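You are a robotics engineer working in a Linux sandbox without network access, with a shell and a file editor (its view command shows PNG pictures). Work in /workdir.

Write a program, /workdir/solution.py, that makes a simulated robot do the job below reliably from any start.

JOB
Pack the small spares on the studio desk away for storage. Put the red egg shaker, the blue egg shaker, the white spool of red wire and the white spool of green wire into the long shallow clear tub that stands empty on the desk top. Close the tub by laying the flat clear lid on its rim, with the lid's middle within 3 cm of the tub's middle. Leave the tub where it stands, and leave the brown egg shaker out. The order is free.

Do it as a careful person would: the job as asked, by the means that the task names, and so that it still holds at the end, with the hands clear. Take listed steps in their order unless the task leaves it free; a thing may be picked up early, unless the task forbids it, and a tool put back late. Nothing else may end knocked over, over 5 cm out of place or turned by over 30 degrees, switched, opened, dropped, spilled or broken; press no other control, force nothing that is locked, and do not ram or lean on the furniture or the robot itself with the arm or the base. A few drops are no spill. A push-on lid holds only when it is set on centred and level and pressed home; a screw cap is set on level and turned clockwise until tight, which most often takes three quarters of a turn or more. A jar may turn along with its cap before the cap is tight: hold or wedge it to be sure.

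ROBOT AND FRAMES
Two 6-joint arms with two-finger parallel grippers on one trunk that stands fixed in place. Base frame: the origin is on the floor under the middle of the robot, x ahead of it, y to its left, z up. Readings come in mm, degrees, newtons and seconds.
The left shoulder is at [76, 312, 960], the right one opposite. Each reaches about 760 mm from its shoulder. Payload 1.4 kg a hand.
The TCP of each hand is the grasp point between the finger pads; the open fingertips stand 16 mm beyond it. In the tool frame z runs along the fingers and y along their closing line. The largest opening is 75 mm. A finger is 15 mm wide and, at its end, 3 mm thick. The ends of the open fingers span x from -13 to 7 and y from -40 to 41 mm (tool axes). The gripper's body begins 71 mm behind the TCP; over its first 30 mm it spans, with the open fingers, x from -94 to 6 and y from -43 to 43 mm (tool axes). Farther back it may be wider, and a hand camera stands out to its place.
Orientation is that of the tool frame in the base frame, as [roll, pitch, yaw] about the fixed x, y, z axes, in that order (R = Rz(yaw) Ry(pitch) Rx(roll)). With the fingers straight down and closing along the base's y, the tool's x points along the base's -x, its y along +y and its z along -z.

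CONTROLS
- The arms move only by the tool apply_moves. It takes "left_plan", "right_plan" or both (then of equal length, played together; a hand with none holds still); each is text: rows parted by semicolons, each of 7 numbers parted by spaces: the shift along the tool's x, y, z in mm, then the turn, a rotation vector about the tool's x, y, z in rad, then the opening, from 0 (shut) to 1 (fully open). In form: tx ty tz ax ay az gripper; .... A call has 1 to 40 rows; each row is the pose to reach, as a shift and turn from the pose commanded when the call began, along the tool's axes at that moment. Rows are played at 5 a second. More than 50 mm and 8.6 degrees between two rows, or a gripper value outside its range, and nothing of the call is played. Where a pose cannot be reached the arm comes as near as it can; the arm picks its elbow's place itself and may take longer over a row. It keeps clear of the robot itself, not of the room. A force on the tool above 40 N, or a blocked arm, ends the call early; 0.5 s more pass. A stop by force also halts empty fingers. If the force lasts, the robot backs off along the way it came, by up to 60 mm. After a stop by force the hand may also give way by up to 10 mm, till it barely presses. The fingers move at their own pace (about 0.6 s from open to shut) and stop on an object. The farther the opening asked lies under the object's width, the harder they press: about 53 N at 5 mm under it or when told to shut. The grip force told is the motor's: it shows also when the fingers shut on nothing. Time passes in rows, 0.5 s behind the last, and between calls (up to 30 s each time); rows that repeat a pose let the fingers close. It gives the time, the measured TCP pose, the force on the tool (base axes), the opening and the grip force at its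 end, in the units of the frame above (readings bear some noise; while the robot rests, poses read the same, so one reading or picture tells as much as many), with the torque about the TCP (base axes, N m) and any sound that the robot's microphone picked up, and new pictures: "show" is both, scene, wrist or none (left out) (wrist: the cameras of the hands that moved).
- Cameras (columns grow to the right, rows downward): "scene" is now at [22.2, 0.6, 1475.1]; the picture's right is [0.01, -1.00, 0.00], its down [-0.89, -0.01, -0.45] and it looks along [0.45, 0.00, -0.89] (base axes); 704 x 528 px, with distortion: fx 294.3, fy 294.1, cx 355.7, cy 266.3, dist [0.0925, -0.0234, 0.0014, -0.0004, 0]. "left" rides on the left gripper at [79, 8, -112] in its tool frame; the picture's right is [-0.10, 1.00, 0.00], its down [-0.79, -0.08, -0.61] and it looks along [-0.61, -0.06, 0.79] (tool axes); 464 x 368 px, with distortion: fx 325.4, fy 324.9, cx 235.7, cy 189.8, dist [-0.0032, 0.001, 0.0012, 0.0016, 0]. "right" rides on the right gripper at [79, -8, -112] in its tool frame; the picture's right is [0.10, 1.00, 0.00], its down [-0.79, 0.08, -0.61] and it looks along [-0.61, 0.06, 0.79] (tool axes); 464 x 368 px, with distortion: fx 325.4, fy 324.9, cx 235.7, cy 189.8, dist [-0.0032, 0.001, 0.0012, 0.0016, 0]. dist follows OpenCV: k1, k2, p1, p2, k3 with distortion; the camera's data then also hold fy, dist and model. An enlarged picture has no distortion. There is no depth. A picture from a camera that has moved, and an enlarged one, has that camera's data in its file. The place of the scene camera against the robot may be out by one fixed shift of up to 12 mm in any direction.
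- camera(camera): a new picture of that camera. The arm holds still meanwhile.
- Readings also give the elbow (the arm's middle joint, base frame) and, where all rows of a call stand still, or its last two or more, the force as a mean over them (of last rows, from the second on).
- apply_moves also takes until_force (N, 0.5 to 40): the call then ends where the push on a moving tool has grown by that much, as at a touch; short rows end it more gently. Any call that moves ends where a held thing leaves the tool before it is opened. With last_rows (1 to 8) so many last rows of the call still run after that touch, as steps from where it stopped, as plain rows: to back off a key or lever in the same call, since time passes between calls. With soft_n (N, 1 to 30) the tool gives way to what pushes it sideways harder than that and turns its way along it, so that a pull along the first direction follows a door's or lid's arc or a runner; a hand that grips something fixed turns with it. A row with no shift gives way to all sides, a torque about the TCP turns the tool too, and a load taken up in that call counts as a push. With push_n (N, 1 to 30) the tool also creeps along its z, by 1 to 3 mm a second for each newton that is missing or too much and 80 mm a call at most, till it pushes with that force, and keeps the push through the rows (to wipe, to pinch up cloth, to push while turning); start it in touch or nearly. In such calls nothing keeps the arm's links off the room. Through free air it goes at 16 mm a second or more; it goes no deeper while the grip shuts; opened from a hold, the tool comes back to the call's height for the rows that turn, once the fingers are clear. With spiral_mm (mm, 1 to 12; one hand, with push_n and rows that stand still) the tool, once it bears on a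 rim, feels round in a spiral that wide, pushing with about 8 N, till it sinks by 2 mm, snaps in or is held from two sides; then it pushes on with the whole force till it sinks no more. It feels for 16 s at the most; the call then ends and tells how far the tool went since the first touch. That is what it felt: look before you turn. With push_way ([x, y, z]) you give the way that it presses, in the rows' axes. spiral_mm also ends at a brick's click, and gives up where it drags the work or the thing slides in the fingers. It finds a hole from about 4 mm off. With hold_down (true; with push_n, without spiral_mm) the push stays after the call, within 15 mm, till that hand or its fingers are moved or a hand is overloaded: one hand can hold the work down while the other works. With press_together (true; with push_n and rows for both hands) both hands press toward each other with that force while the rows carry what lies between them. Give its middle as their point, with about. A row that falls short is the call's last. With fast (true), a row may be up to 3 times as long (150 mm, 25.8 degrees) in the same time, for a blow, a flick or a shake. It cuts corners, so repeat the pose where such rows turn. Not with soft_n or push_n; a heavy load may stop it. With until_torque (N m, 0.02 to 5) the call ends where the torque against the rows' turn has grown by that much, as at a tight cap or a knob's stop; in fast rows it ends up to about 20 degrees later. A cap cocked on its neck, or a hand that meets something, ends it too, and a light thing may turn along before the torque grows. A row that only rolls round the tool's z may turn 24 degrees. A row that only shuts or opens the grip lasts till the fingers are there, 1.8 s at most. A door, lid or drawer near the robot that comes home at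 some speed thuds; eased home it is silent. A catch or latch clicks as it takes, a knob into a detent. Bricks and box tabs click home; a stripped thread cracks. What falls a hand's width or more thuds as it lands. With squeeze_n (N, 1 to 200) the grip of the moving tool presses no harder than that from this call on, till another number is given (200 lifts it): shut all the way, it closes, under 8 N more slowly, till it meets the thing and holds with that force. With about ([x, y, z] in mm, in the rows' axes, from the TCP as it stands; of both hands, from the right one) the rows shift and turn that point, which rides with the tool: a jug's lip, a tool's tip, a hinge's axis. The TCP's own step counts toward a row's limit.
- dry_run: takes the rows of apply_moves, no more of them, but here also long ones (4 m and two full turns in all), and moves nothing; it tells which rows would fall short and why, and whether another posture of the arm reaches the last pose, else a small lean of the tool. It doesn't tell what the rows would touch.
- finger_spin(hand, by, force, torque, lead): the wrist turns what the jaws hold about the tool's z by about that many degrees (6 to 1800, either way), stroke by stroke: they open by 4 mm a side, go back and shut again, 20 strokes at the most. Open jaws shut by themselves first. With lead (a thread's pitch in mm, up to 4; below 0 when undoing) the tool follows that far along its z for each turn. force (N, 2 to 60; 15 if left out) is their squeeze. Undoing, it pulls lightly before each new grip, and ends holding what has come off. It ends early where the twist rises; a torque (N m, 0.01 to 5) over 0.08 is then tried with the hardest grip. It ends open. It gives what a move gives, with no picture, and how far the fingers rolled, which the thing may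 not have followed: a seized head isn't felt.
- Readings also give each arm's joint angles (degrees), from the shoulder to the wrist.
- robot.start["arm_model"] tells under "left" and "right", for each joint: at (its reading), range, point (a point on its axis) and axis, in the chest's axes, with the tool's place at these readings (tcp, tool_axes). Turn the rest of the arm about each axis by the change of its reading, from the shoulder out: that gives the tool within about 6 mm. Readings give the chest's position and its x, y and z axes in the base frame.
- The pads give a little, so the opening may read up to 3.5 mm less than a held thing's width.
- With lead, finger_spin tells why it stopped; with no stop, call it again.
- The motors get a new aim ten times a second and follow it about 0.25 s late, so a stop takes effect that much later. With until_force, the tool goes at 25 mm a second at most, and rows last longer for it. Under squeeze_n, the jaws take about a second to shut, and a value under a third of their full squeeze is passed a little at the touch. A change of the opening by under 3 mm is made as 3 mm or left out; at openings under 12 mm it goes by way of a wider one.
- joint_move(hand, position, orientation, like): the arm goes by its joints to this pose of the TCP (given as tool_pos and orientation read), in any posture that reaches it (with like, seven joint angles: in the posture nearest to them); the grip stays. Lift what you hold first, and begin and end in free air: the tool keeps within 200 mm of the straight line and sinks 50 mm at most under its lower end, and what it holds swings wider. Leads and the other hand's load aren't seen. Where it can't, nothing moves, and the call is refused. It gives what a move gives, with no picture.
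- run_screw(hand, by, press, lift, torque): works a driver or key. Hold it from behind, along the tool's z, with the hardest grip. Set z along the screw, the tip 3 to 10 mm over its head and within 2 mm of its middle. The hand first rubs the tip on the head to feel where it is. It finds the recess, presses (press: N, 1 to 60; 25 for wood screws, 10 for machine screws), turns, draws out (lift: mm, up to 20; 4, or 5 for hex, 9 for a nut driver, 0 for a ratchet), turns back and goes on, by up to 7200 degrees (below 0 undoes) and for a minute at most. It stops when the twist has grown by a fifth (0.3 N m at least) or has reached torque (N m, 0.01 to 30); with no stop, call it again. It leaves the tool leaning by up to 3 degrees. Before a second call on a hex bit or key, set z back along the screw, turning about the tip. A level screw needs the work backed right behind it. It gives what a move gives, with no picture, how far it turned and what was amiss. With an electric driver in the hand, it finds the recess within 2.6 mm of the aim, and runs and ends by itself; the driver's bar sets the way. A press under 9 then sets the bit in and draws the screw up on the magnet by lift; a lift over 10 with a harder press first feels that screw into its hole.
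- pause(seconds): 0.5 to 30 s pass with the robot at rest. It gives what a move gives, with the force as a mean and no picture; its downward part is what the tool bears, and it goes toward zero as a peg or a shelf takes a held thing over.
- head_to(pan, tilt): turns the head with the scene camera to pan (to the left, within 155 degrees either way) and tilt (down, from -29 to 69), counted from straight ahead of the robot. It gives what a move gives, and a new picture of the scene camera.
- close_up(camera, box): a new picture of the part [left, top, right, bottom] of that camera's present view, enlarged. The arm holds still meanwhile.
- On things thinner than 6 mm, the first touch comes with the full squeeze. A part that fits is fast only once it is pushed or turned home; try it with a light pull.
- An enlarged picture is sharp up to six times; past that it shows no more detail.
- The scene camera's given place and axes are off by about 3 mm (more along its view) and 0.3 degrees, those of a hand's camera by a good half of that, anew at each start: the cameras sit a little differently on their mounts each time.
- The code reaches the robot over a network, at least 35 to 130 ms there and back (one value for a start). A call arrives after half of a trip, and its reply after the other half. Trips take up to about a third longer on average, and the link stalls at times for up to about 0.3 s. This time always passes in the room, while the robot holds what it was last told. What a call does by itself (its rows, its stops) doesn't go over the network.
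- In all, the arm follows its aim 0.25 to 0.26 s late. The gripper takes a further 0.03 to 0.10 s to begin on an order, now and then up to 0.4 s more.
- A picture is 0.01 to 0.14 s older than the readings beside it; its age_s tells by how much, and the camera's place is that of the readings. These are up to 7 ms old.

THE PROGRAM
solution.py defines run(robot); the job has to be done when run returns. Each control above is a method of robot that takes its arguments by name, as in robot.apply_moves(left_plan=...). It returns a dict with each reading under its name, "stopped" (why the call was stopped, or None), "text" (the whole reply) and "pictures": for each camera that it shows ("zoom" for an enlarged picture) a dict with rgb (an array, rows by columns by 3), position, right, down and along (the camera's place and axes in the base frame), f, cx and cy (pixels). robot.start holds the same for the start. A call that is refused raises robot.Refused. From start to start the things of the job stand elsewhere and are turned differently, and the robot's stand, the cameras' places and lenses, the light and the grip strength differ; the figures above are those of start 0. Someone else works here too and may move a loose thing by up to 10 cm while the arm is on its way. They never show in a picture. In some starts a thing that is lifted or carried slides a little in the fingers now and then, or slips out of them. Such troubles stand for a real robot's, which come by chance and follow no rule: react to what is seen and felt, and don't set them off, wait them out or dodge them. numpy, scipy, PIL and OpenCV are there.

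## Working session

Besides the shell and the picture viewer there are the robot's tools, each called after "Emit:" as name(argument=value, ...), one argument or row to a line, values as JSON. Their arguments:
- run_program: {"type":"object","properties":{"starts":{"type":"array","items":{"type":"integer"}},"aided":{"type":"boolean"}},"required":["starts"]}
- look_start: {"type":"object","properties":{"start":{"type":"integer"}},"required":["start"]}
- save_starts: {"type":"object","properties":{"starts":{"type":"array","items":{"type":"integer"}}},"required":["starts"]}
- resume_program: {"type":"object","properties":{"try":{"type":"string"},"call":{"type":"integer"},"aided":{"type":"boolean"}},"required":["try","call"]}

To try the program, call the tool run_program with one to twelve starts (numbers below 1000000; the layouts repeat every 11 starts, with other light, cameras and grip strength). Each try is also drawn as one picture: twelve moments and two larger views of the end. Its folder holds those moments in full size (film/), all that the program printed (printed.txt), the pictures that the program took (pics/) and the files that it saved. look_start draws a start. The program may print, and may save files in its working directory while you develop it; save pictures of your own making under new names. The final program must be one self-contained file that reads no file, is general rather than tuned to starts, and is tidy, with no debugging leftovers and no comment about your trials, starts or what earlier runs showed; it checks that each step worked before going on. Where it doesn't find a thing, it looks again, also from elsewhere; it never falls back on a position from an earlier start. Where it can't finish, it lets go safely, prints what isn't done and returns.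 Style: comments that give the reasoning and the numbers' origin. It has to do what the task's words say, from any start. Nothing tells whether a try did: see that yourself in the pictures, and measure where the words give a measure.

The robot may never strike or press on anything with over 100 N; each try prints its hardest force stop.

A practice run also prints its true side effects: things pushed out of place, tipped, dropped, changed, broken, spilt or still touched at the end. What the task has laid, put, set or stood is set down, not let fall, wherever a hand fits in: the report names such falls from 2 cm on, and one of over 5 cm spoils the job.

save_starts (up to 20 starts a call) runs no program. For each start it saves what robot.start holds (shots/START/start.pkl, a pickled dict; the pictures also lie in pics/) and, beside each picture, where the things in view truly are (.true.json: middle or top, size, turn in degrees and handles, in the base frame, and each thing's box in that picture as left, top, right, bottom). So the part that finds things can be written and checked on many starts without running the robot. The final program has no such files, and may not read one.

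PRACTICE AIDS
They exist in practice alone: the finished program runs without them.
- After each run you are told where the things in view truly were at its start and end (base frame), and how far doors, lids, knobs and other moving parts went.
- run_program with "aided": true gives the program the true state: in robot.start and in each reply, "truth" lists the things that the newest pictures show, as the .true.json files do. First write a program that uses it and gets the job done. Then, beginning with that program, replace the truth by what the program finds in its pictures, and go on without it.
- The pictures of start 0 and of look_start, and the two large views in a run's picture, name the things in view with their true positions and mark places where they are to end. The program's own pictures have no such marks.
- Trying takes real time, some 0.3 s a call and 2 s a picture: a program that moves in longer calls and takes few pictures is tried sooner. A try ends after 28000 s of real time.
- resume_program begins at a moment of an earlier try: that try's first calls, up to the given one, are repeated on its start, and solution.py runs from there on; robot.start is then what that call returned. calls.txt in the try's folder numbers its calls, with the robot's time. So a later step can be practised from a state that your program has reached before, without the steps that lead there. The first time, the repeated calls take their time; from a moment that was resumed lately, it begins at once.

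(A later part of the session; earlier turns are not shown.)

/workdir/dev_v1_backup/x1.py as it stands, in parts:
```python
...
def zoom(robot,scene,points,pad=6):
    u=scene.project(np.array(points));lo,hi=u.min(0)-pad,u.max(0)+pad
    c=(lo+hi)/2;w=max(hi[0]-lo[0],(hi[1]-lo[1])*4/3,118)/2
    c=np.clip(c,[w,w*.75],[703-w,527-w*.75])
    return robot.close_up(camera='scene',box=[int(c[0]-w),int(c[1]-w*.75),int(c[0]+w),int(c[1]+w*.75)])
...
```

View /tmp/slip4007.png

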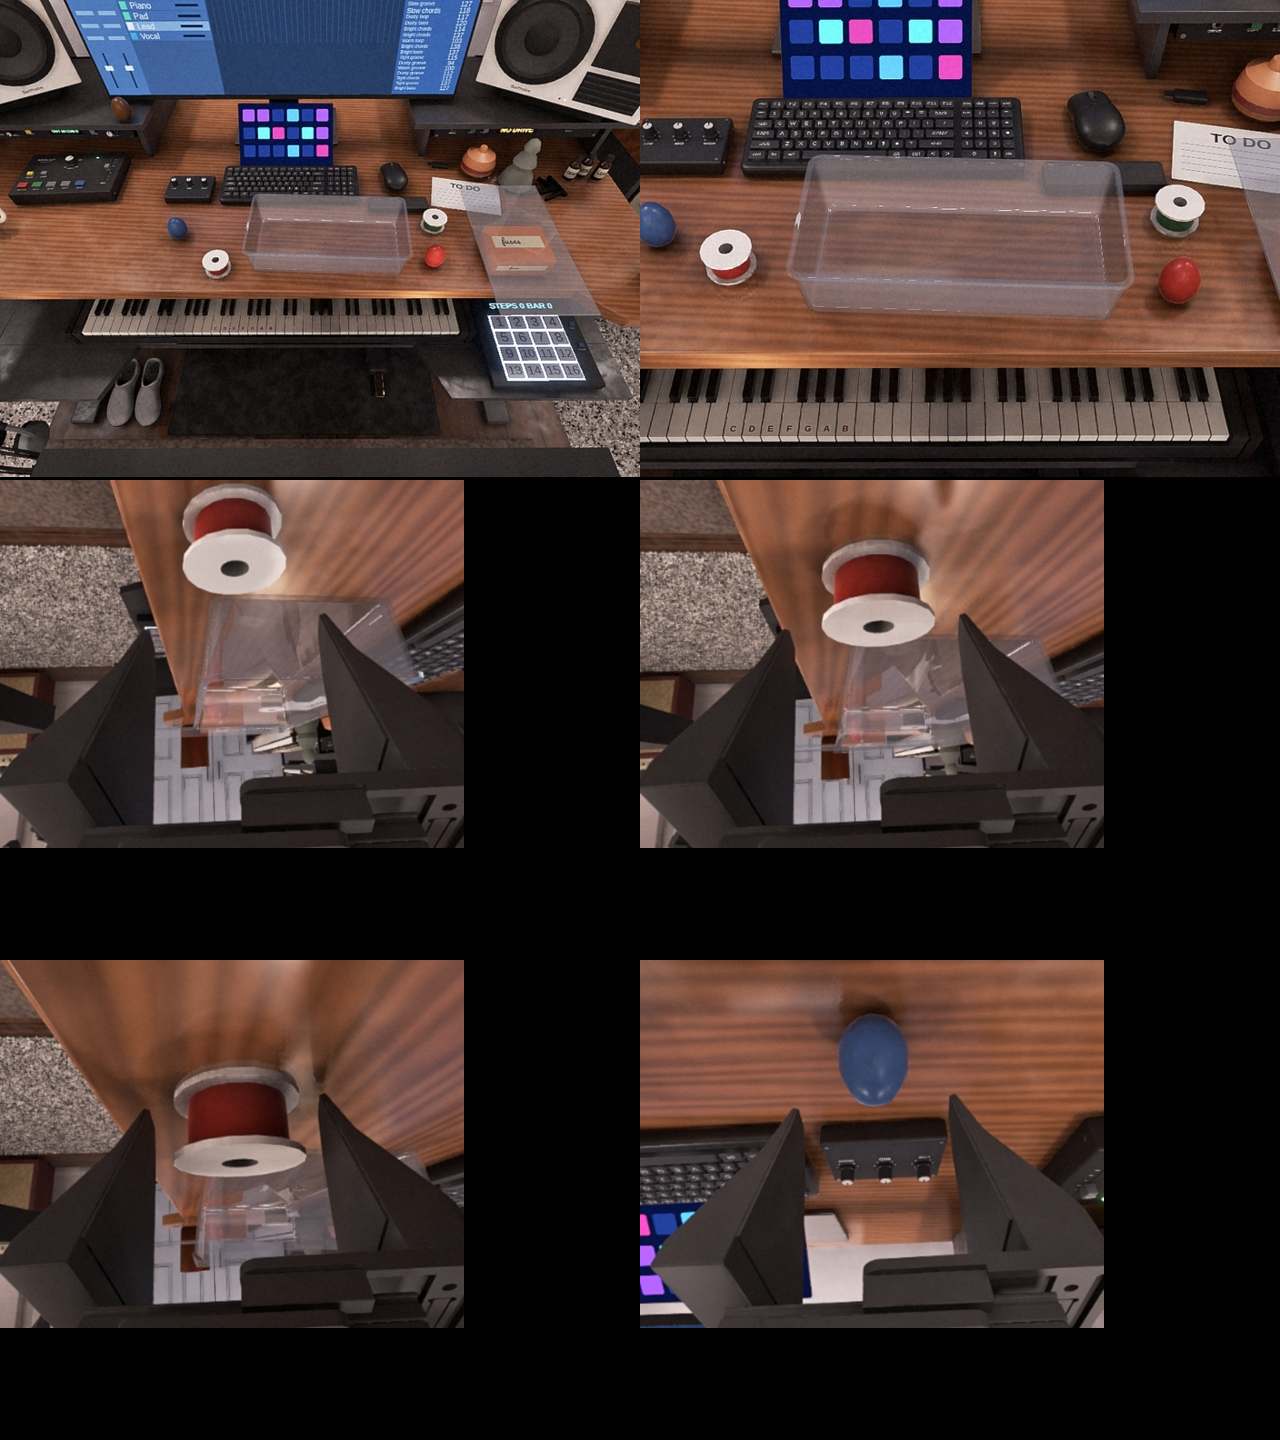

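Emit:
run_program(
  starts=[20001,31013,42025,53037,64049,75061,86073,97085,108097,119109,130121],
)

```text
start 20001: the program ran to its end; ended at 356 s after 180 calls; force stops 0; side effects: none; picture: runs/028_start20001/film.png
truly, at the start (base frame, mm): wire spool middle [532.0, 232.0, 835.0], turned -67.0 degrees; clear tub top [594.0, -9.0, 823.0], turned -2.0 degrees; egg shaker middle [628.0, 337.0, 848.0], turned 90.0 degrees; egg shaker middle [546.0, -242.0, 848.0], turned -151.0 degrees; wire spool middle [657.0, -262.0, 835.0], turned -3.0 degrees; tub lid middle [560.0, -420.0, 873.0], turned -90.0 degrees; clear tub middle [594.0, -9.0, 857.0], turned -2.0 degrees; fuse box middle [560.0, -420.0, 845.0], turned -90.0 degrees; white note key middle [529.0, 323.0, 610.0], slid to -0.0 (shut 0.0, open 9.0); white note key middle [537.0, 298.0, 610.0], slid to -0.0 (shut 0.0, open 9.0); controller d key middle [529.0, 252.0, 610.0], slid to -0.0 (shut 0.0, open 9.0); white note key middle [529.0, 346.0, 610.0], slid to -0.0 (shut 0.0, open 9.0); controller c key middle [537.0, 278.0, 610.0], slid to -0.0 (shut 0.0, open 9.0); controller e key middle [537.0, 227.0, 610.0], slid to -0.0 (shut 0.0, open 9.0); white note key middle [537.0, 372.0, 610.0], slid to -0.0 (shut 0.0, open 9.0); black note key middle [571.0, 311.0, 617.0], slid to -0.0 (shut 0.0, open 9.0)
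truly, at the end (base frame, mm): wire spool middle [604.0, 3.0, 839.0], turned -4.0 degrees; clear tub top [594.0, -9.0, 823.0], turned -2.0 degrees; egg shaker middle [584.0, 84.0, 852.0], turned 79.0 degrees; egg shaker middle [554.0, -101.0, 852.0], turned -76.0 degrees; wire spool middle [608.0, -87.0, 839.0], turned 9.0 degrees; tub lid middle [594.0, -11.0, 898.0], turned -2.0 degrees; clear tub middle [594.0, -9.0, 857.0], turned -2.0 degrees; guitar pick middle [430.0, -689.0, 821.0], turned -90.0 degrees; copper tumbler middle [490.0, -725.0, 888.0], turned -90.0 degrees
truly, parts that move: white note key slides from 0 (shut) to 9 (open) mm: -0 at the start, -0 to -0 on the way, -0 at the end; controller d key slides from 0 (shut) to 9 (open) mm: -0 at the start, -0 to -0 on the way, -0 at the end; controller c key slides from 0 (shut) to 9 (open) mm: -0 at the start, -0 to -0 on the way, -0 at the end; controller e key slides from 0 (shut) to 9 (open) mm: -0 at the start, -0 to -0 on the way, -0 at the end; black note key slides from 0 (shut) to 9 (open) mm: -0 at the start, -0 to -0 on the way, -0 at the end; step thirteen pad button slides from 0 (shut) to 3 (open) mm: -0 at the start, -0 to -0 on the way, -0 at the end; step nine pad button slides from 0 (shut) to 3 (open) mm: -0 at the start, -0 to -0 on the way, -0 at the end; filter box high knob turns from 0 (shut) to 270 (open) degrees: 135 at the start, 135 to 135 on the way, 135 at the end
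The lid lies 2 mm from the tub's middle, turned by 0.4 degrees.

start 31013: the program ran to its end; ended at 355 s after 183 calls; force stops 0; side effects: none; picture: runs/028_start31013/film.png
truly, at the start (base frame, mm): wire spool middle [552.0, 271.0, 835.0], turned -32.0 degrees; clear tub top [580.0, 50.0, 823.0], turned 0.0 degrees; egg shaker middle [555.0, -220.0, 848.0], turned 34.0 degrees; wire spool middle [645.0, -214.0, 835.0], turned 64.0 degrees; tub lid middle [560.0, -370.0, 873.0], turned -90.0 degrees; clear tub middle [580.0, 50.0, 857.0], turned 0.0 degrees; fuse box middle [560.0, -370.0, 845.0], turned -90.0 degrees; controller d key middle [529.0, 302.0, 610.0], slid to -0.0 (shut 0.0, open 9.0); controller e key middle [537.0, 277.0, 610.0], slid to -0.0 (shut 0.0, open 9.0); controller c key middle [537.0, 328.0, 610.0], slid to -0.0 (shut 0.0, open 9.0); controller f key middle [537.0, 257.0, 610.0], slid to -0.0 (shut 0.0, open 9.0); controller g key middle [529.0, 232.0, 610.0], slid to -0.0 (shut 0.0, open 9.0); white note key middle [537.0, 348.0, 610.0], slid to -0.0 (shut 0.0, open 9.0); white note key middle [529.0, 373.0, 610.0], slid to -0.0 (shut 0.0, open 9.0); controller a key middle [529.0, 208.0, 610.0], slid to -0.0 (shut 0.0, open 9.0); black note key middle [571.0, 291.0, 617.0], slid to -0.0 (shut 0.0, open 9.0)
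truly, at the end (base frame, mm): wire spool middle [596.0, 118.0, 839.0], turned 31.0 degrees; clear tub top [580.0, 50.0, 823.0], turned 0.0 degrees; egg shaker middle [539.0, 142.0, 852.0], turned -121.0 degrees; egg shaker middle [592.0, 36.0, 852.0], turned 148.0 degrees; wire spool middle [582.0, -36.0, 839.0], turned 150.0 degrees; tub lid middle [579.0, 51.0, 898.0], turned 1.0 degrees; clear tub middle [580.0, 50.0, 857.0], turned 0.0 degrees; guitar pick middle [430.0, -639.0, 821.0], turned -90.0 degrees; copper tumbler middle [490.0, -675.0, 888.0], turned -90.0 degrees
truly, parts that move: controller d key slides from 0 (shut) to 9 (open) mm: -0 at the start, -0 to -0 on the way, -0 at the end; controller e key slides from 0 (shut) to 9 (open) mm: -0 at the start, -0 to -0 on the way, -0 at the end; controller c key slides from 0 (shut) to 9 (open) mm: -0 at the start, -0 to -0 on the way, -0 at the end; controller f key slides from 0 (shut) to 9 (open) mm: -0 at the start, -0 to -0 on the way, -0 at the end; controller g key slides from 0 (shut) to 9 (open) mm: -0 at the start, -0 to -0 on the way, -0 at the end; white note key slides from 0 (shut) to 9 (open) mm: -0 at the start, -0 to -0 on the way, -0 at the end; controller a key slides from 0 (shut) to 9 (open) mm: -0 at the start, -0 to -0 on the way, -0 at the end; black note key slides from 0 (shut) to 9 (open) mm: -0 at the start, -0 to -0 on the way, -0 at the end
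The lid lies 1 mm from the tub's middle, turned by 1.2 degrees.

start 42025: the program ran to its end; ended at 375 s after 181 calls; force stops 0; side effects: none; picture: runs/028_start42025/film.png
truly, at the start (base frame, mm): wire spool middle [539.0, 328.0, 835.0], turned -129.0 degrees; clear tub top [542.0, 27.0, 823.0], turned 2.0 degrees; egg shaker middle [669.0, 342.0, 848.0], turned 110.0 degrees; egg shaker middle [490.0, -236.0, 848.0], turned -70.0 degrees; wire spool middle [602.0, -221.0, 835.0], turned 32.0 degrees; tub lid middle [560.0, -420.0, 873.0], turned -90.0 degrees; clear tub middle [542.0, 27.0, 857.0], turned 2.0 degrees; fuse box middle [560.0, -420.0, 845.0], turned -90.0 degrees; white note key middle [529.0, 511.0, 610.0], slid to -0.0 (shut 0.0, open 9.0); white note key middle [529.0, 487.0, 610.0], slid to -0.0 (shut 0.0, open 9.0); white note key middle [529.0, 581.0, 610.0], slid to -0.0 (shut 0.0, open 9.0); white note key middle [537.0, 536.0, 610.0], slid to -0.0 (shut 0.0, open 9.0); white note key middle [537.0, 556.0, 610.0], slid to -0.0 (shut 0.0, open 9.0); white note key middle [537.0, 462.0, 610.0], slid to -0.0 (shut 0.0, open 9.0); white note key middle [537.0, 607.0, 610.0], slid to -0.0 (shut 0.0, open 9.0); white note key middle [537.0, 442.0, 610.0], slid to -0.0 (shut 0.0, open 9.0)
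truly, at the end (base frame, mm): wire spool middle [521.0, 109.0, 839.0], turned -134.0 degrees; clear tub top [542.0, 27.0, 823.0], turned 2.0 degrees; egg shaker middle [536.0, 49.0, 852.0], turned 48.0 degrees; egg shaker middle [517.0, -102.0, 845.0], turned 100.0 degrees; wire spool middle [553.0, -34.0, 839.0], turned 38.0 degrees; tub lid middle [541.0, 26.0, 898.0], turned 1.0 degrees; clear tub middle [542.0, 27.0, 857.0], turned 2.0 degrees; guitar pick middle [430.0, -689.0, 821.0], turned -90.0 degrees; copper tumbler middle [490.0, -725.0, 888.0], turned -90.0 degrees
truly, parts that move: white note key slides from 0 (shut) to 9 (open) mm: -0 at the start, -0 to -0 on the way, -0 at the end; step thirteen pad button slides from 0 (shut) to 3 (open) mm: -0 at the start, -0 to -0 on the way, -0 at the end; step nine pad button slides from 0 (shut) to 3 (open) mm: -0 at the start, -0 to -0 on the way, -0 at the end; black note key slides from 0 (shut) to 9 (open) mm: -0 at the start, -0 to -0 on the way, -0 at the end; filter box mid knob turns from 0 (shut) to 270 (open) degrees: 135 at the start, 135 to 135 on the way, 135 at the end; filter box high knob turns from 0 (shut) to 270 (open) degrees: 135 at the start, 135 to 135 on the way, 135 at the end; filter box low knob turns from 0 (shut) to 270 (open) degrees: 135 at the start, 135 to 135 on the way, 135 at the end; controller c key slides from 0 (shut) to 9 (open) mm: -0 at the start, -0 to -0 on the way, -0 at the end
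The lid lies 1 mm from the tub's middle, turned by -0.4 degrees.

start 53037: the program ran to its end; ended at 337 s after 180 calls; force stops 0; side effects: none; picture: runs/028_start53037/film.png
truly, at the start (base frame, mm): wire spool middle [446.0, 316.0, 835.0], turned 173.0 degrees; clear tub top [530.0, 50.0, 823.0], turned 0.0 degrees; egg shaker middle [518.0, 287.0, 848.0], turned -176.0 degrees; egg shaker middle [438.0, -204.0, 848.0], turned -84.0 degrees; wire spool middle [596.0, -192.0, 835.0], turned -40.0 degrees; tub lid middle [510.0, -370.0, 873.0], turned -90.0 degrees; clear tub middle [530.0, 50.0, 857.0], turned 0.0 degrees; fuse box middle [510.0, -370.0, 845.0], turned -90.0 degrees; controller d key middle [479.0, 302.0, 610.0], slid to -0.0 (shut 0.0, open 9.0); controller e key middle [487.0, 277.0, 610.0], slid to -0.0 (shut 0.0, open 9.0); controller c key middle [487.0, 328.0, 610.0], slid to -0.0 (shut 0.0, open 9.0); controller f key middle [487.0, 257.0, 610.0], slid to -0.0 (shut 0.0, open 9.0); white note key middle [487.0, 348.0, 610.0], slid to -0.0 (shut 0.0, open 9.0); black note key middle [521.0, 291.0, 617.0], slid to -0.0 (shut 0.0, open 9.0); black note key middle [521.0, 314.0, 617.0], slid to -0.0 (shut 0.0, open 9.0); controller g key middle [479.0, 232.0, 610.0], slid to -0.0 (shut 0.0, open 9.0)
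truly, at the end (base frame, mm): wire spool middle [515.0, 21.0, 839.0], turned -178.0 degrees; clear tub top [530.0, 47.0, 823.0], turned 0.0 degrees; egg shaker middle [525.0, 159.0, 852.0], turned 19.0 degrees; egg shaker middle [550.0, 74.0, 852.0], turned 0.0 degrees; wire spool middle [530.0, -63.0, 839.0], turned -15.0 degrees; tub lid middle [531.0, 45.0, 898.0], turned 0.0 degrees; clear tub middle [530.0, 47.0, 857.0], turned 0.0 degrees; guitar pick middle [380.0, -639.0, 821.0], turned -90.0 degrees; copper tumbler middle [440.0, -675.0, 888.0], turned -90.0 degrees; fuse box middle [510.0, -370.0, 845.0], turned -90.0 degrees
truly, parts that move: controller d key slides from 0 (shut) to 9 (open) mm: -0 at the start, -0 to -0 on the way, -0 at the end; controller e key slides from 0 (shut) to 9 (open) mm: -0 at the start, -0 to -0 on the way, -0 at the end; controller c key slides from 0 (shut) to 9 (open) mm: -0 at the start, -0 to -0 on the way, -0 at the end; controller f key slides from 0 (shut) to 9 (open) mm: -0 at the start, -0 to -0 on the way, -0 at the end; white note key slides from 0 (shut) to 9 (open) mm: -0 at the start, -0 to -0 on the way, -0 at the end; black note key slides from 0 (shut) to 9 (open) mm: -0 at the start, -0 to -0 on the way, -0 at the end; controller g key slides from 0 (shut) to 9 (open) mm: -0 at the start, -0 to -0 on the way, -0 at the end; step thirteen pad button slides from 0 (shut) to 3 (open) mm: -0 at the start, -0 to -0 on the way, -0 at the end
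The lid lies 3 mm from the tub's middle, turned by 0.2 degrees.

start 64049: the program ran to its end; ended at 370 s after 186 calls; force stops 0; side effects: none; picture: runs/028_start64049/film.png
truly, at the start (base frame, mm): wire spool middle [475.0, 377.0, 835.0], turned -176.0 degrees; clear tub top [530.0, 0.0, 823.0], turned 0.0 degrees; egg shaker middle [596.0, 319.0, 848.0], turned 169.0 degrees; egg shaker middle [502.0, -253.0, 848.0], turned 105.0 degrees; wire spool middle [576.0, -277.0, 835.0], turned 104.0 degrees; tub lid middle [510.0, -420.0, 873.0], turned -90.0 degrees; clear tub middle [530.0, 0.0, 857.0], turned 0.0 degrees; fuse box middle [510.0, -420.0, 845.0], turned -90.0 degrees; white note key middle [479.0, 511.0, 610.0], slid to -0.0 (shut 0.0, open 9.0); white note key middle [479.0, 487.0, 610.0], slid to -0.0 (shut 0.0, open 9.0); white note key middle [487.0, 536.0, 610.0], slid to -0.0 (shut 0.0, open 9.0); white note key middle [487.0, 556.0, 610.0], slid to -0.0 (shut 0.0, open 9.0); white note key middle [479.0, 581.0, 610.0], slid to -0.0 (shut 0.0, open 9.0); white note key middle [487.0, 462.0, 610.0], slid to -0.0 (shut 0.0, open 9.0); white note key middle [487.0, 442.0, 610.0], slid to -0.0 (shut 0.0, open 9.0); black note key middle [521.0, 523.0, 617.0], slid to -0.0 (shut 0.0, open 9.0)
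truly, at the end (base frame, mm): wire spool middle [513.0, 51.0, 839.0], turned 177.0 degrees; clear tub top [530.0, 0.0, 823.0], turned 0.0 degrees; egg shaker middle [538.0, -2.0, 852.0], turned 89.0 degrees; egg shaker middle [534.0, -111.0, 852.0], turned -169.0 degrees; wire spool middle [553.0, 119.0, 839.0], turned -154.0 degrees; tub lid middle [529.0, 0.0, 898.0], turned 0.0 degrees; clear tub middle [530.0, 0.0, 857.0], turned 0.0 degrees; guitar pick middle [380.0, -689.0, 821.0], turned -90.0 degrees; copper tumbler middle [440.0, -725.0, 888.0], turned -90.0 degrees; fuse box middle [510.0, -420.0, 845.0], turned -90.0 degrees
truly, parts that move: white note key slides from 0 (shut) to 9 (open) mm: -0 at the start, -0 to -0 on the way, -0 at the end; black note key slides from 0 (shut) to 9 (open) mm: -0 at the start, -0 to -0 on the way, -0 at the end; step thirteen pad button slides from 0 (shut) to 3 (open) mm: -0 at the start, -0 to -0 on the way, -0 at the end; filter box low knob turns from 0 (shut) to 270 (open) degrees: 135 at the start, 135 to 135 on the way, 135 at the end; filter box mid knob turns from 0 (shut) to 270 (open) degrees: 135 at the start, 135 to 135 on the way, 135 at the end; filter box high knob turns from 0 (shut) to 270 (open) degrees: 135 at the start, 135 to 135 on the way, 135 at the end; transport save button slides from 0 (shut) to 3 (open) mm: -0 at the start, -0 to -0 on the way, -0 at the end; backup dock copy button slides from 0 (shut) to 3 (open) mm: -0 at the start, -0 to -0 on the way, -0 at the end
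The lid lies 0 mm from the tub's middle, turned by -0.4 degrees.

start 75061: the program ran to its end; ended at 373 s after 191 calls; force stops 0; side effects: none; picture: runs/028_start75061/film.png
truly, at the start (base frame, mm): wire spool middle [530.0, 355.0, 835.0], turned -177.0 degrees; clear tub top [536.0, 31.0, 823.0], turned -178.0 degrees; egg shaker middle [595.0, 303.0, 848.0], turned -93.0 degrees; egg shaker middle [504.0, -285.0, 848.0], turned -102.0 degrees; wire spool middle [584.0, -272.0, 835.0], turned -173.0 degrees; tub lid middle [510.0, -420.0, 873.0], turned -90.0 degrees; clear tub middle [536.0, 31.0, 857.0], turned -178.0 degrees; fuse box middle [510.0, -420.0, 845.0], turned -90.0 degrees; white note key middle [479.0, 511.0, 610.0], slid to -0.0 (shut 0.0, open 9.0); white note key middle [479.0, 487.0, 610.0], slid to -0.0 (shut 0.0, open 9.0); white note key middle [487.0, 536.0, 610.0], slid to -0.0 (shut 0.0, open 9.0); white note key middle [487.0, 462.0, 610.0], slid to -0.0 (shut 0.0, open 9.0); white note key middle [487.0, 556.0, 610.0], slid to -0.0 (shut 0.0, open 9.0); white note key middle [479.0, 581.0, 610.0], slid to -0.0 (shut 0.0, open 9.0); white note key middle [487.0, 442.0, 610.0], slid to -0.0 (shut 0.0, open 9.0); white note key middle [479.0, 417.0, 610.0], slid to -0.0 (shut 0.0, open 9.0)
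truly, at the end (base frame, mm): wire spool middle [540.0, 114.0, 839.0], turned -136.0 degrees; clear tub top [536.0, 31.0, 823.0], turned -178.0 degrees; egg shaker middle [502.0, 23.0, 852.0], turned -96.0 degrees; egg shaker middle [557.0, 8.0, 852.0], turned 168.0 degrees; wire spool middle [539.0, -70.0, 839.0], turned -8.0 degrees; tub lid middle [536.0, 32.0, 898.0], turned 2.0 degrees; clear tub middle [536.0, 31.0, 857.0], turned -178.0 degrees; guitar pick middle [380.0, -689.0, 821.0], turned -90.0 degrees; copper tumbler middle [440.0, -725.0, 888.0], turned -90.0 degrees; fuse box middle [510.0, -420.0, 845.0], turned -90.0 degrees
truly, parts that move: white note key slides from 0 (shut) to 9 (open) mm: -0 at the start, -0 to -0 on the way, -0 at the end; black note key slides from 0 (shut) to 9 (open) mm: -0 at the start, -0 to -0 on the way, -0 at the end; step thirteen pad button slides from 0 (shut) to 3 (open) mm: -0 at the start, -0 to -0 on the way, -0 at the end; filter box high knob turns from 0 (shut) to 270 (open) degrees: 135 at the start, 135 to 135 on the way, 135 at the end; filter box low knob turns from 0 (shut) to 270 (open) degrees: 135 at the start, 135 to 135 on the way, 135 at the end; filter box mid knob turns from 0 (shut) to 270 (open) degrees: 135 at the start, 135 to 135 on the way, 135 at the end; transport save button slides from 0 (shut) to 3 (open) mm: -0 at the start, -0 to -0 on the way, -0 at the end; transport mix fader slides from 0 (shut) to 80 (open) mm: 40 at the start, 40 to 40 on the way, 40 at the end
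The lid lies 1 mm from the tub's middle, turned by 0.1 degrees.

start 86073: the program ran to its end; ended at 368 s after 194 calls; force stops 0; side effects: none; picture: runs/028_start86073/film.png
truly, at the start (base frame, mm): wire spool middle [549.0, 352.0, 835.0], turned -161.0 degrees; clear tub top [590.0, 76.0, 823.0], turned 7.0 degrees; egg shaker middle [663.0, 308.0, 848.0], turned 40.0 degrees; egg shaker middle [526.0, -276.0, 848.0], turned -76.0 degrees; wire spool middle [616.0, -262.0, 835.0], turned 128.0 degrees; tub lid middle [560.0, -420.0, 873.0], turned -90.0 degrees; clear tub middle [590.0, 76.0, 857.0], turned 7.0 degrees; fuse box middle [560.0, -420.0, 845.0], turned -90.0 degrees; white note key middle [529.0, 511.0, 610.0], slid to -0.0 (shut 0.0, open 9.0); white note key middle [529.0, 487.0, 610.0], slid to -0.0 (shut 0.0, open 9.0); white note key middle [537.0, 536.0, 610.0], slid to -0.0 (shut 0.0, open 9.0); white note key middle [529.0, 581.0, 610.0], slid to -0.0 (shut 0.0, open 9.0); white note key middle [537.0, 556.0, 610.0], slid to -0.0 (shut 0.0, open 9.0); white note key middle [537.0, 462.0, 610.0], slid to -0.0 (shut 0.0, open 9.0); white note key middle [537.0, 442.0, 610.0], slid to -0.0 (shut 0.0, open 9.0); white note key middle [529.0, 417.0, 610.0], slid to -0.0 (shut 0.0, open 9.0)
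truly, at the end (base frame, mm): wire spool middle [546.0, 151.0, 839.0], turned -154.0 degrees; clear tub top [590.0, 76.0, 823.0], turned 7.0 degrees; egg shaker middle [583.0, 184.0, 852.0], turned 106.0 degrees; egg shaker middle [597.0, 77.0, 852.0], turned 23.0 degrees; wire spool middle [603.0, -13.0, 839.0], turned 171.0 degrees; tub lid middle [590.0, 77.0, 898.0], turned 7.0 degrees; clear tub middle [590.0, 76.0, 857.0], turned 7.0 degrees; guitar pick middle [430.0, -689.0, 821.0], turned -90.0 degrees; copper tumbler middle [490.0, -725.0, 888.0], turned -90.0 degrees
truly, parts that move: white note key slides from 0 (shut) to 9 (open) mm: -0 at the start, -0 to -0 on the way, -0 at the end; step thirteen pad button slides from 0 (shut) to 3 (open) mm: -0 at the start, -0 to -0 on the way, -0 at the end; step nine pad button slides from 0 (shut) to 3 (open) mm: -0 at the start, -0 to -0 on the way, -0 at the end; black note key slides from 0 (shut) to 9 (open) mm: -0 at the start, -0 to -0 on the way, -0 at the end; filter box high knob turns from 0 (shut) to 270 (open) degrees: 135 at the start, 135 to 135 on the way, 135 at the end; filter box mid knob turns from 0 (shut) to 270 (open) degrees: 135 at the start, 135 to 135 on the way, 135 at the end; filter box low knob turns from 0 (shut) to 270 (open) degrees: 135 at the start, 135 to 135 on the way, 135 at the end; controller b key slides from 0 (shut) to 9 (open) mm: -0 at the start, -0 to -0 on the way, -0 at the end
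The lid lies 2 mm from the tub's middle, turned by -0.0 degrees.

start 97085: the program ran to its end; ended at 369 s after 183 calls; force stops 0; side effects: none; picture: runs/028_start97085/film.png
truly, at the start (base frame, mm): wire spool middle [520.0, 275.0, 835.0], turned 150.0 degrees; clear tub top [505.0, 35.0, 823.0], turned 0.0 degrees; egg shaker middle [634.0, 293.0, 848.0], turned -5.0 degrees; egg shaker middle [462.0, -236.0, 848.0], turned -70.0 degrees; wire spool middle [550.0, -177.0, 835.0], turned 178.0 degrees; tub lid middle [510.0, -370.0, 873.0], turned -90.0 degrees; clear tub middle [505.0, 35.0, 857.0], turned 0.0 degrees; fuse box middle [510.0, -370.0, 845.0], turned -90.0 degrees; white note key middle [479.0, 537.0, 610.0], slid to -0.0 (shut 0.0, open 9.0); white note key middle [479.0, 561.0, 610.0], slid to -0.0 (shut 0.0, open 9.0); white note key middle [487.0, 512.0, 610.0], slid to -0.0 (shut 0.0, open 9.0); white note key middle [479.0, 467.0, 610.0], slid to -0.0 (shut 0.0, open 9.0); white note key middle [487.0, 492.0, 610.0], slid to -0.0 (shut 0.0, open 9.0); white note key middle [487.0, 586.0, 610.0], slid to -0.0 (shut 0.0, open 9.0); white note key middle [487.0, 442.0, 610.0], slid to -0.0 (shut 0.0, open 9.0); step thirteen pad button middle [338.0, -420.0, 587.0], slid to -0.0 (shut 0.0, open 3.0)
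truly, at the end (base frame, mm): wire spool middle [509.0, 146.0, 839.0], turned -17.0 degrees; clear tub top [505.0, 35.0, 823.0], turned 0.0 degrees; egg shaker middle [511.0, -10.0, 852.0], turned -66.0 degrees; egg shaker middle [507.0, -87.0, 852.0], turned -73.0 degrees; wire spool middle [506.0, 50.0, 839.0], turned 92.0 degrees; tub lid middle [506.0, 32.0, 898.0], turned -1.0 degrees; clear tub middle [505.0, 35.0, 857.0], turned 0.0 degrees; guitar pick middle [380.0, -639.0, 821.0], turned -90.0 degrees; copper tumbler middle [440.0, -675.0, 888.0], turned -90.0 degrees; fuse box middle [510.0, -370.0, 845.0], turned -90.0 degrees
truly, parts that move: white note key slides from 0 (shut) to 9 (open) mm: -0 at the start, -0 to -0 on the way, -0 at the end; step thirteen pad button slides from 0 (shut) to 3 (open) mm: -0 at the start, -0 to -0 on the way, -0 at the end; step nine pad button slides from 0 (shut) to 3 (open) mm: -0 at the start, -0 to -0 on the way, -0 at the end; step fourteen pad button slides from 0 (shut) to 3 (open) mm: -0 at the start, -0 to -0 on the way, -0 at the end; step five pad button slides from 0 (shut) to 3 (open) mm: -0 at the start, -0 to -0 on the way, -0 at the end; black note key slides from 0 (shut) to 9 (open) mm: -0 at the start, -0 to -0 on the way, -0 at the end; filter box high knob turns from 0 (shut) to 270 (open) degrees: 135 at the start, 135 to 135 on the way, 135 at the end; filter box mid knob turns from 0 (shut) to 270 (open) degrees: 135 at the start, 135 to 135 on the way, 135 at the end
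The lid lies 4 mm from the tub's middle, turned by -0.6 degrees.

start 108097: the program ran to its end; ended at 345 s after 183 calls; force stops 0; side effects: none; picture: runs/028_start108097/film.png
truly, at the start (base frame, mm): wire spool middle [456.0, 379.0, 835.0], turned 134.0 degrees; clear tub top [530.0, 50.0, 823.0], turned 0.0 degrees; egg shaker middle [559.0, 335.0, 848.0], turned 56.0 degrees; egg shaker middle [488.0, -178.0, 848.0], turned -135.0 degrees; wire spool middle [596.0, -216.0, 835.0], turned 10.0 degrees; tub lid middle [510.0, -370.0, 873.0], turned -90.0 degrees; clear tub middle [530.0, 50.0, 857.0], turned 0.0 degrees; fuse box middle [510.0, -370.0, 845.0], turned -90.0 degrees; white note key middle [479.0, 537.0, 610.0], slid to -0.0 (shut 0.0, open 9.0); white note key middle [479.0, 561.0, 610.0], slid to -0.0 (shut 0.0, open 9.0); white note key middle [487.0, 512.0, 610.0], slid to -0.0 (shut 0.0, open 9.0); white note key middle [487.0, 492.0, 610.0], slid to -0.0 (shut 0.0, open 9.0); white note key middle [479.0, 467.0, 610.0], slid to -0.0 (shut 0.0, open 9.0); step thirteen pad button middle [338.0, -420.0, 587.0], slid to -0.0 (shut 0.0, open 3.0); white note key middle [487.0, 586.0, 610.0], slid to -0.0 (shut 0.0, open 9.0); white note key middle [479.0, -262.0, 610.0], slid to -0.0 (shut 0.0, open 9.0)
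truly, at the end (base frame, mm): wire spool middle [535.0, 77.0, 839.0], turned 132.0 degrees; clear tub top [530.0, 50.0, 823.0], turned 0.0 degrees; egg shaker middle [531.0, 160.0, 852.0], turned -26.0 degrees; egg shaker middle [497.0, -39.0, 852.0], turned -51.0 degrees; wire spool middle [549.0, -11.0, 839.0], turned 36.0 degrees; tub lid middle [530.0, 48.0, 898.0], turned 1.0 degrees; clear tub middle [530.0, 50.0, 857.0], turned 0.0 degrees; guitar pick middle [380.0, -639.0, 821.0], turned -90.0 degrees; copper tumbler middle [440.0, -675.0, 888.0], turned -90.0 degrees; fuse box middle [510.0, -370.0, 845.0], turned -90.0 degrees
truly, parts that move: white note key slides from 0 (shut) to 9 (open) mm: -0 at the start, -0 to -0 on the way, -0 at the end; step thirteen pad button slides from 0 (shut) to 3 (open) mm: -0 at the start, -0 to -0 on the way, -0 at the end; step nine pad button slides from 0 (shut) to 3 (open) mm: -0 at the start, -0 to -0 on the way, -0 at the end; step five pad button slides from 0 (shut) to 3 (open) mm: -0 at the start, -0 to -0 on the way, -0 at the end; step fourteen pad button slides from 0 (shut) to 3 (open) mm: -0 at the start, -0 to -0 on the way, -0 at the end; filter box mid knob turns from 0 (shut) to 270 (open) degrees: 135 at the start, 135 to 135 on the way, 135 at the end; filter box high knob turns from 0 (shut) to 270 (open) degrees: 135 at the start, 135 to 135 on the way, 135 at the end; filter box low knob turns from 0 (shut) to 270 (open) degrees: 135 at the start, 135 to 135 on the way, 135 at the end
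The lid lies 2 mm from the tub's middle, turned by 0.7 degrees.

start 119109: the program ran to its end; ended at 409 s after 181 calls; force stops 0; side effects: none; picture: runs/028_start119109/film.png
truly, at the start (base frame, mm): wire spool middle [531.0, 291.0, 835.0], turned 102.0 degrees; clear tub top [577.0, 28.0, 823.0], turned 2.0 degrees; egg shaker middle [546.0, 377.0, 848.0], turned -26.0 degrees; egg shaker middle [544.0, -238.0, 848.0], turned -175.0 degrees; wire spool middle [620.0, -205.0, 835.0], turned 29.0 degrees; tub lid middle [560.0, -370.0, 873.0], turned -90.0 degrees; clear tub middle [577.0, 28.0, 857.0], turned 2.0 degrees; fuse box middle [560.0, -370.0, 845.0], turned -90.0 degrees; step thirteen pad button middle [388.0, -420.0, 587.0], slid to -0.0 (shut 0.0, open 3.0); white note key middle [529.0, 537.0, 610.0], slid to -0.0 (shut 0.0, open 9.0); white note key middle [529.0, 561.0, 610.0], slid to -0.0 (shut 0.0, open 9.0); white note key middle [529.0, 467.0, 610.0], slid to -0.0 (shut 0.0, open 9.0); white note key middle [537.0, 512.0, 610.0], slid to -0.0 (shut 0.0, open 9.0); white note key middle [537.0, 492.0, 610.0], slid to -0.0 (shut 0.0, open 9.0); step nine pad button middle [432.0, -420.0, 587.0], slid to -0.0 (shut 0.0, open 3.0); white note key middle [537.0, 586.0, 610.0], slid to -0.0 (shut 0.0, open 9.0)
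truly, at the end (base frame, mm): wire spool middle [583.0, 106.0, 839.0], turned -171.0 degrees; clear tub top [577.0, 28.0, 823.0], turned 2.0 degrees; egg shaker middle [530.0, 138.0, 852.0], turned -52.0 degrees; egg shaker middle [583.0, -77.0, 852.0], turned 91.0 degrees; wire spool middle [576.0, 13.0, 839.0], turned 11.0 degrees; tub lid middle [577.0, 28.0, 898.0], turned 2.0 degrees; clear tub middle [577.0, 28.0, 857.0], turned 2.0 degrees; guitar pick middle [430.0, -639.0, 821.0], turned -90.0 degrees; copper tumbler middle [490.0, -675.0, 888.0], turned -90.0 degrees
truly, parts that move: step thirteen pad button slides from 0 (shut) to 3 (open) mm: -0 at the start, -0 to -0 on the way, -0 at the end; white note key slides from 0 (shut) to 9 (open) mm: -0 at the start, -0 to -0 on the way, -0 at the end; step nine pad button slides from 0 (shut) to 3 (open) mm: -0 at the start, -0 to -0 on the way, -0 at the end; step fourteen pad button slides from 0 (shut) to 3 (open) mm: -0 at the start, -0 to -0 on the way, -0 at the end; step five pad button slides from 0 (shut) to 3 (open) mm: -0 at the start, -0 to -0 on the way, -0 at the end; step ten pad button slides from 0 (shut) to 3 (open) mm: -0 at the start, -0 to -0 on the way, -0 at the end; filter box high knob turns from 0 (shut) to 270 (open) degrees: 135 at the start, 135 to 135 on the way, 135 at the end; filter box mid knob turns from 0 (shut) to 270 (open) degrees: 135 at the start, 135 to 135 on the way, 135 at the end
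The lid lies 1 mm from the tub's middle, turned by -0.2 degrees.

start 130121: the program ran to its end; ended at 370 s after 194 calls; force stops 0; side effects: none; picture: runs/028_start130121/film.png
truly, at the start (base frame, mm): wire spool middle [524.0, 351.0, 835.0], turned -123.0 degrees; clear tub top [530.0, 50.0, 823.0], turned 0.0 degrees; egg shaker middle [541.0, 445.0, 848.0], turned -176.0 degrees; egg shaker middle [461.0, -218.0, 848.0], turned -163.0 degrees; wire spool middle [555.0, -187.0, 835.0], turned 93.0 degrees; tub lid middle [510.0, -370.0, 873.0], turned -90.0 degrees; clear tub middle [530.0, 50.0, 857.0], turned 0.0 degrees; fuse box middle [510.0, -370.0, 845.0], turned -90.0 degrees; white note key middle [479.0, 537.0, 610.0], slid to -0.0 (shut 0.0, open 9.0); white note key middle [479.0, 561.0, 610.0], slid to -0.0 (shut 0.0, open 9.0); white note key middle [487.0, 512.0, 610.0], slid to -0.0 (shut 0.0, open 9.0); white note key middle [487.0, 492.0, 610.0], slid to -0.0 (shut 0.0, open 9.0); step thirteen pad button middle [338.0, -420.0, 587.0], slid to -0.0 (shut 0.0, open 3.0); white note key middle [479.0, 467.0, 610.0], slid to -0.0 (shut 0.0, open 9.0); white note key middle [487.0, 586.0, 610.0], slid to -0.0 (shut 0.0, open 9.0); white note key middle [479.0, -262.0, 610.0], slid to -0.0 (shut 0.0, open 9.0)
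truly, at the end (base frame, mm): wire spool middle [529.0, 92.0, 839.0], turned -135.0 degrees; clear tub top [530.0, 50.0, 823.0], turned 0.0 degrees; egg shaker middle [526.0, 179.0, 852.0], turned 92.0 degrees; egg shaker middle [530.0, 7.0, 852.0], turned 122.0 degrees; wire spool middle [536.0, -57.0, 839.0], turned 97.0 degrees; tub lid middle [531.0, 50.0, 898.0], turned 0.0 degrees; clear tub middle [530.0, 50.0, 857.0], turned 0.0 degrees; guitar pick middle [380.0, -639.0, 821.0], turned -90.0 degrees; copper tumbler middle [440.0, -675.0, 888.0], turned -90.0 degrees; fuse box middle [510.0, -370.0, 845.0], turned -90.0 degrees
truly, parts that move: white note key slides from 0 (shut) to 9 (open) mm: -0 at the start, -0 to -0 on the way, -0 at the end; step thirteen pad button slides from 0 (shut) to 3 (open) mm: -0 at the start, -0 to -0 on the way, -0 at the end; step nine pad button slides from 0 (shut) to 3 (open) mm: -0 at the start, -0 to -0 on the way, -0 at the end; step five pad button slides from 0 (shut) to 3 (open) mm: -0 at the start, -0 to -0 on the way, -0 at the end; step fourteen pad button slides from 0 (shut) to 3 (open) mm: -0 at the start, -0 to -0 on the way, -0 at the end; black note key slides from 0 (shut) to 9 (open) mm: -0 at the start, -0 to -0 on the way, -0 at the end; filter box mid knob turns from 0 (shut) to 270 (open) degrees: 135 at the start, 135 to 135 on the way, 135 at the end; filter box high knob turns from 0 (shut) to 270 (open) degrees: 135 at the start, 135 to 135 on the way, 135 at the end
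Trying again: the green spool is not where it was seen.
The lid lies 1 mm from the tub's middle, turned by -0.1 degrees.
```

```bash
cd /workdir; python3 - <<'E'
from PIL import Image, ImageDraw
import glob,os
S=[20001,31013,42025,53037,64049,75061,86073,97085,108097,119109,130121]
out=Image.new('RGB',(1500,4*300))
for k,s in enumerate(S):
    f=sorted(glob.glob(f'runs/028_start{s}/film/*.png'))[-1]
    im=Image.open(f).convert('RGB').crop((170,90,470,270)).resize((500,300),Image.LANCZOS)
    ImageDraw.Draw(im).text((4,4),str(s),fill=(255,255,0))
    out.paste(im,((k%3)*500,(k//3)*300))
out.save('/tmp/ends028.png')
z=sorted(glob.glob('runs/028_start42025/pics/*zoom.png'))
print(z)
E
cmp solution.py runs/028_start42025/solution.py && echo same; grep -n -E "open\(|pickle|np\.load|imread|imwrite|truth|\.save\(" solution.py; head -50 solution.py
```

```text
['runs/028_start42025/pics/010_zoom.png', 'runs/028_start42025/pics/011_zoom.png', 'runs/028_start42025/pics/012_zoom.png', 'runs/028_start42025/pics/013_zoom.png', 'runs/028_start42025/pics/014_zoom.png', 'runs/028_start42025/pics/015_zoom.png', 'runs/028_start42025/pics/034_zoom.png', 'runs/028_start42025/pics/047_zoom.png', 'runs/028_start42025/pics/048_zoom.png', 'runs/028_start42025/pics/049_zoom.png', 'runs/028_start42025/pics/050_zoom.png', 'runs/028_start42025/pics/068_zoom.png', 'runs/028_start42025/pics/086_zoom.png', 'runs/028_start42025/pics/087_zoom.png', 'runs/028_start42025/pics/088_zoom.png', 'runs/028_start42025/pics/089_zoom.png', 'runs/028_start42025/pics/106_zoom.png', 'runs/028_start42025/pics/121_zoom.png', 'runs/028_start42025/pics/122_zoom.png', 'runs/028_start42025/pics/123_zoom.png', 'runs/028_start42025/pics/124_zoom.png', 'runs/028_start42025/pics/139_zoom.png', 'runs/028_start42025/pics/152_zoom.png',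 'runs/028_start42025/pics/153_zoom.png', 'runs/028_start42025/pics/154_zoom.png', 'runs/028_start42025/pics/155_zoom.png', 'runs/028_start42025/pics/156_zoom.png', 'runs/028_start42025/pics/160_zoom.png', 'runs/028_start42025/pics/163_zoom.png', 'runs/028_start42025/pics/177_zoom.png', 'runs/028_start42025/pics/180_zoom.png', 'runs/028_start42025/pics/185_zoom.png', 'runs/028_start42025/pics/187_zoom.png', 'runs/028_start42025/pics/200_zoom.png', 'runs/028_start42025/pics/201_zoom.png', 'runs/028_start42025/pics/206_zoom.png', 'runs/028_start42025/pics/208_zoom.png', 'runs/028_start42025/pics/214_zoom.png']
same
"""Packs two egg shakers and two wire spools into the clear tub and lays the lid on its rim.

The scene camera finds things by their known outlines; each hand's own camera guides the last
centimetres. Lengths are in mm and angles in degrees, in the base frame unless said otherwise.
"""
from collections import namedtuple
from contextlib import suppress

import cv2
import numpy as np
from scipy.optimize import least_squares
from scipy.spatial.transform import Rotation

# Measured sizes of the furniture and the things. Where they stand is always taken from pictures.
DESK = 820.0
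TUB_HALF = np.array([174.0, 89.5])      # to the outer edge of the rim
TUB_FLOOR = 3.0                         # thickness
RIM = DESK + 75
LID_HALF = np.array([177.5, 92.5])
LID_THICK = 6.0
LID_ON_BOX = DESK + 50 + LID_THICK / 2  # height of its middle on the fuse box, which is 50 high
LID_ON_TUB = RIM + LID_THICK / 2
SPARES = ("red egg", "blue egg", "red spool", "green spool")
WIDTH = {"egg": 44.0, "spool": 56.0}
HEIGHT = {"egg": 56.0, "spool": 30.0}
MIDDLE = {"egg": 26.0, "spool": 15.0}   # over what it stands on; an egg's blunt end is down

UP = np.array([0.0, 0.0, 1.0])
LEVEL = np.eye(3)
CORNERS = np.array([[1, 1], [1, -1], [-1, -1], [-1, 1]])


class Setback(Exception):
    """A step did not work out; it may be tried again after a fresh look."""


def persist(step, *arguments):
    """Runs a step that can go on from wherever it was stopped, up to three times."""
    for _ in range(2):
        with suppress(Setback):
            return step(*arguments)
    return step(*arguments)


# ---------------------------------------------------------------- geometry

def turn(axis, degrees):
    """Rotation matrices about the x (0), y (1) or z (2) axis; degrees may be an array."""
    a = np.radians(np.asarray(degrees, float))
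    m = np.zeros(a.shape + (3, 3))
```

View /tmp/ends028.png

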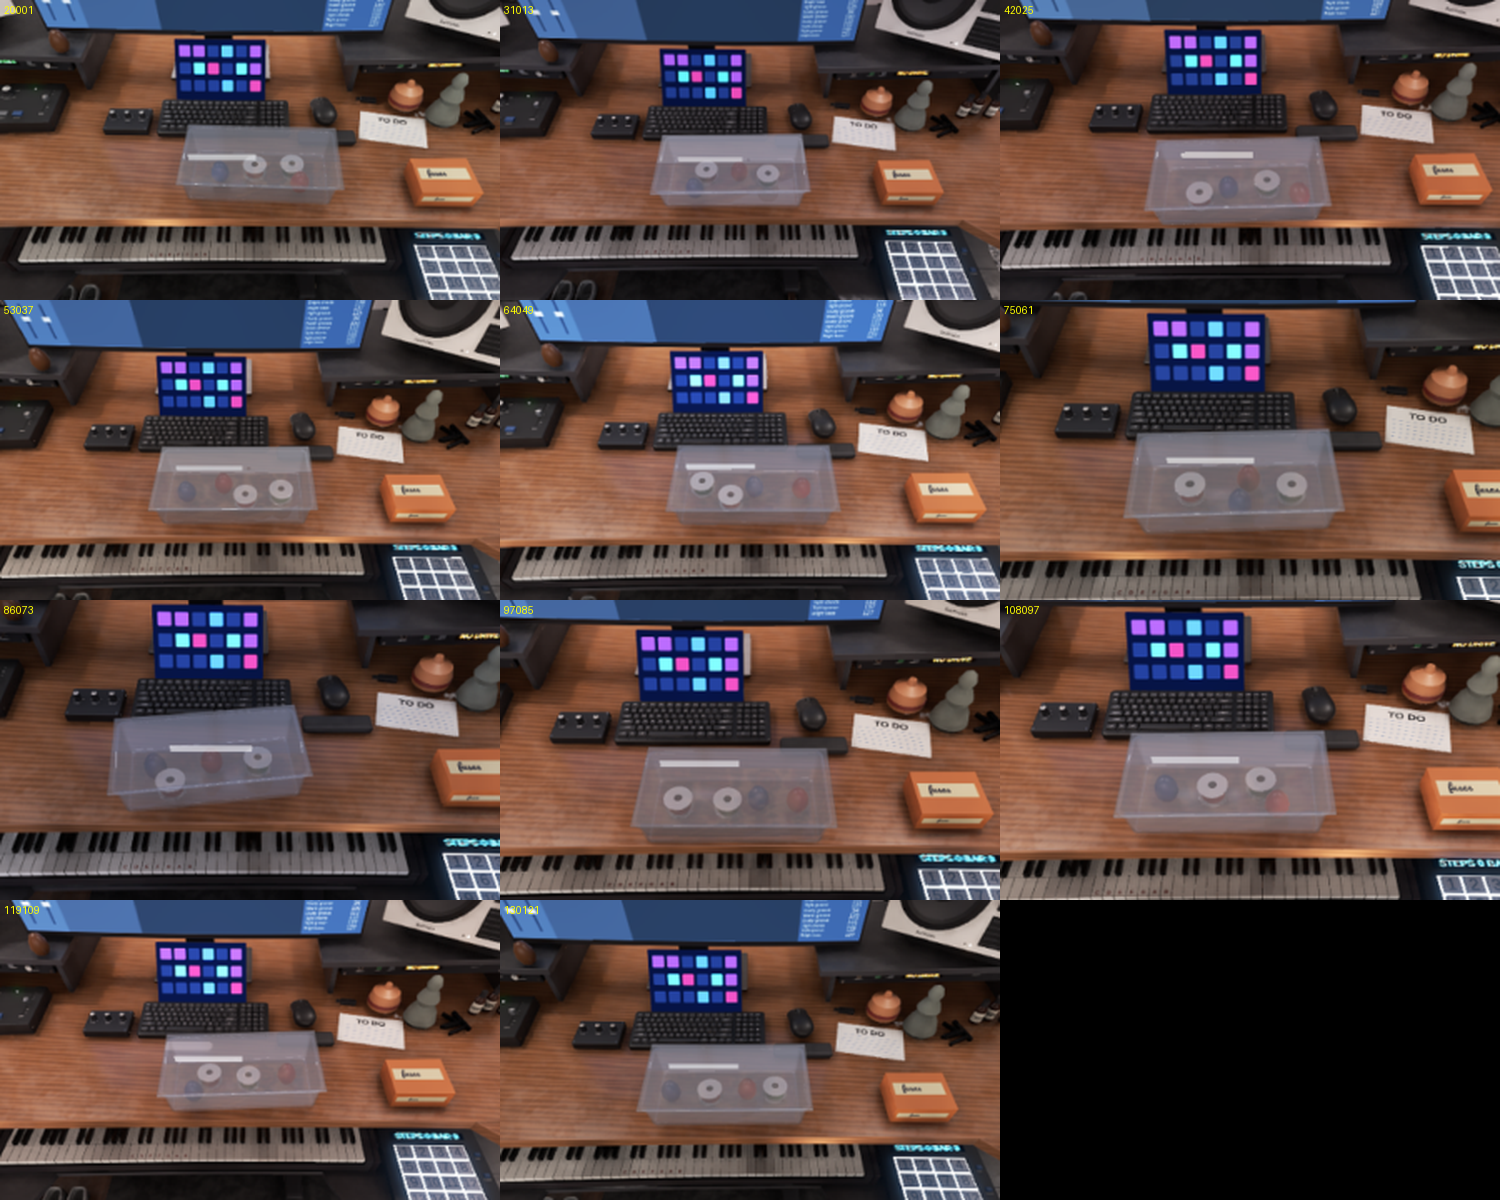

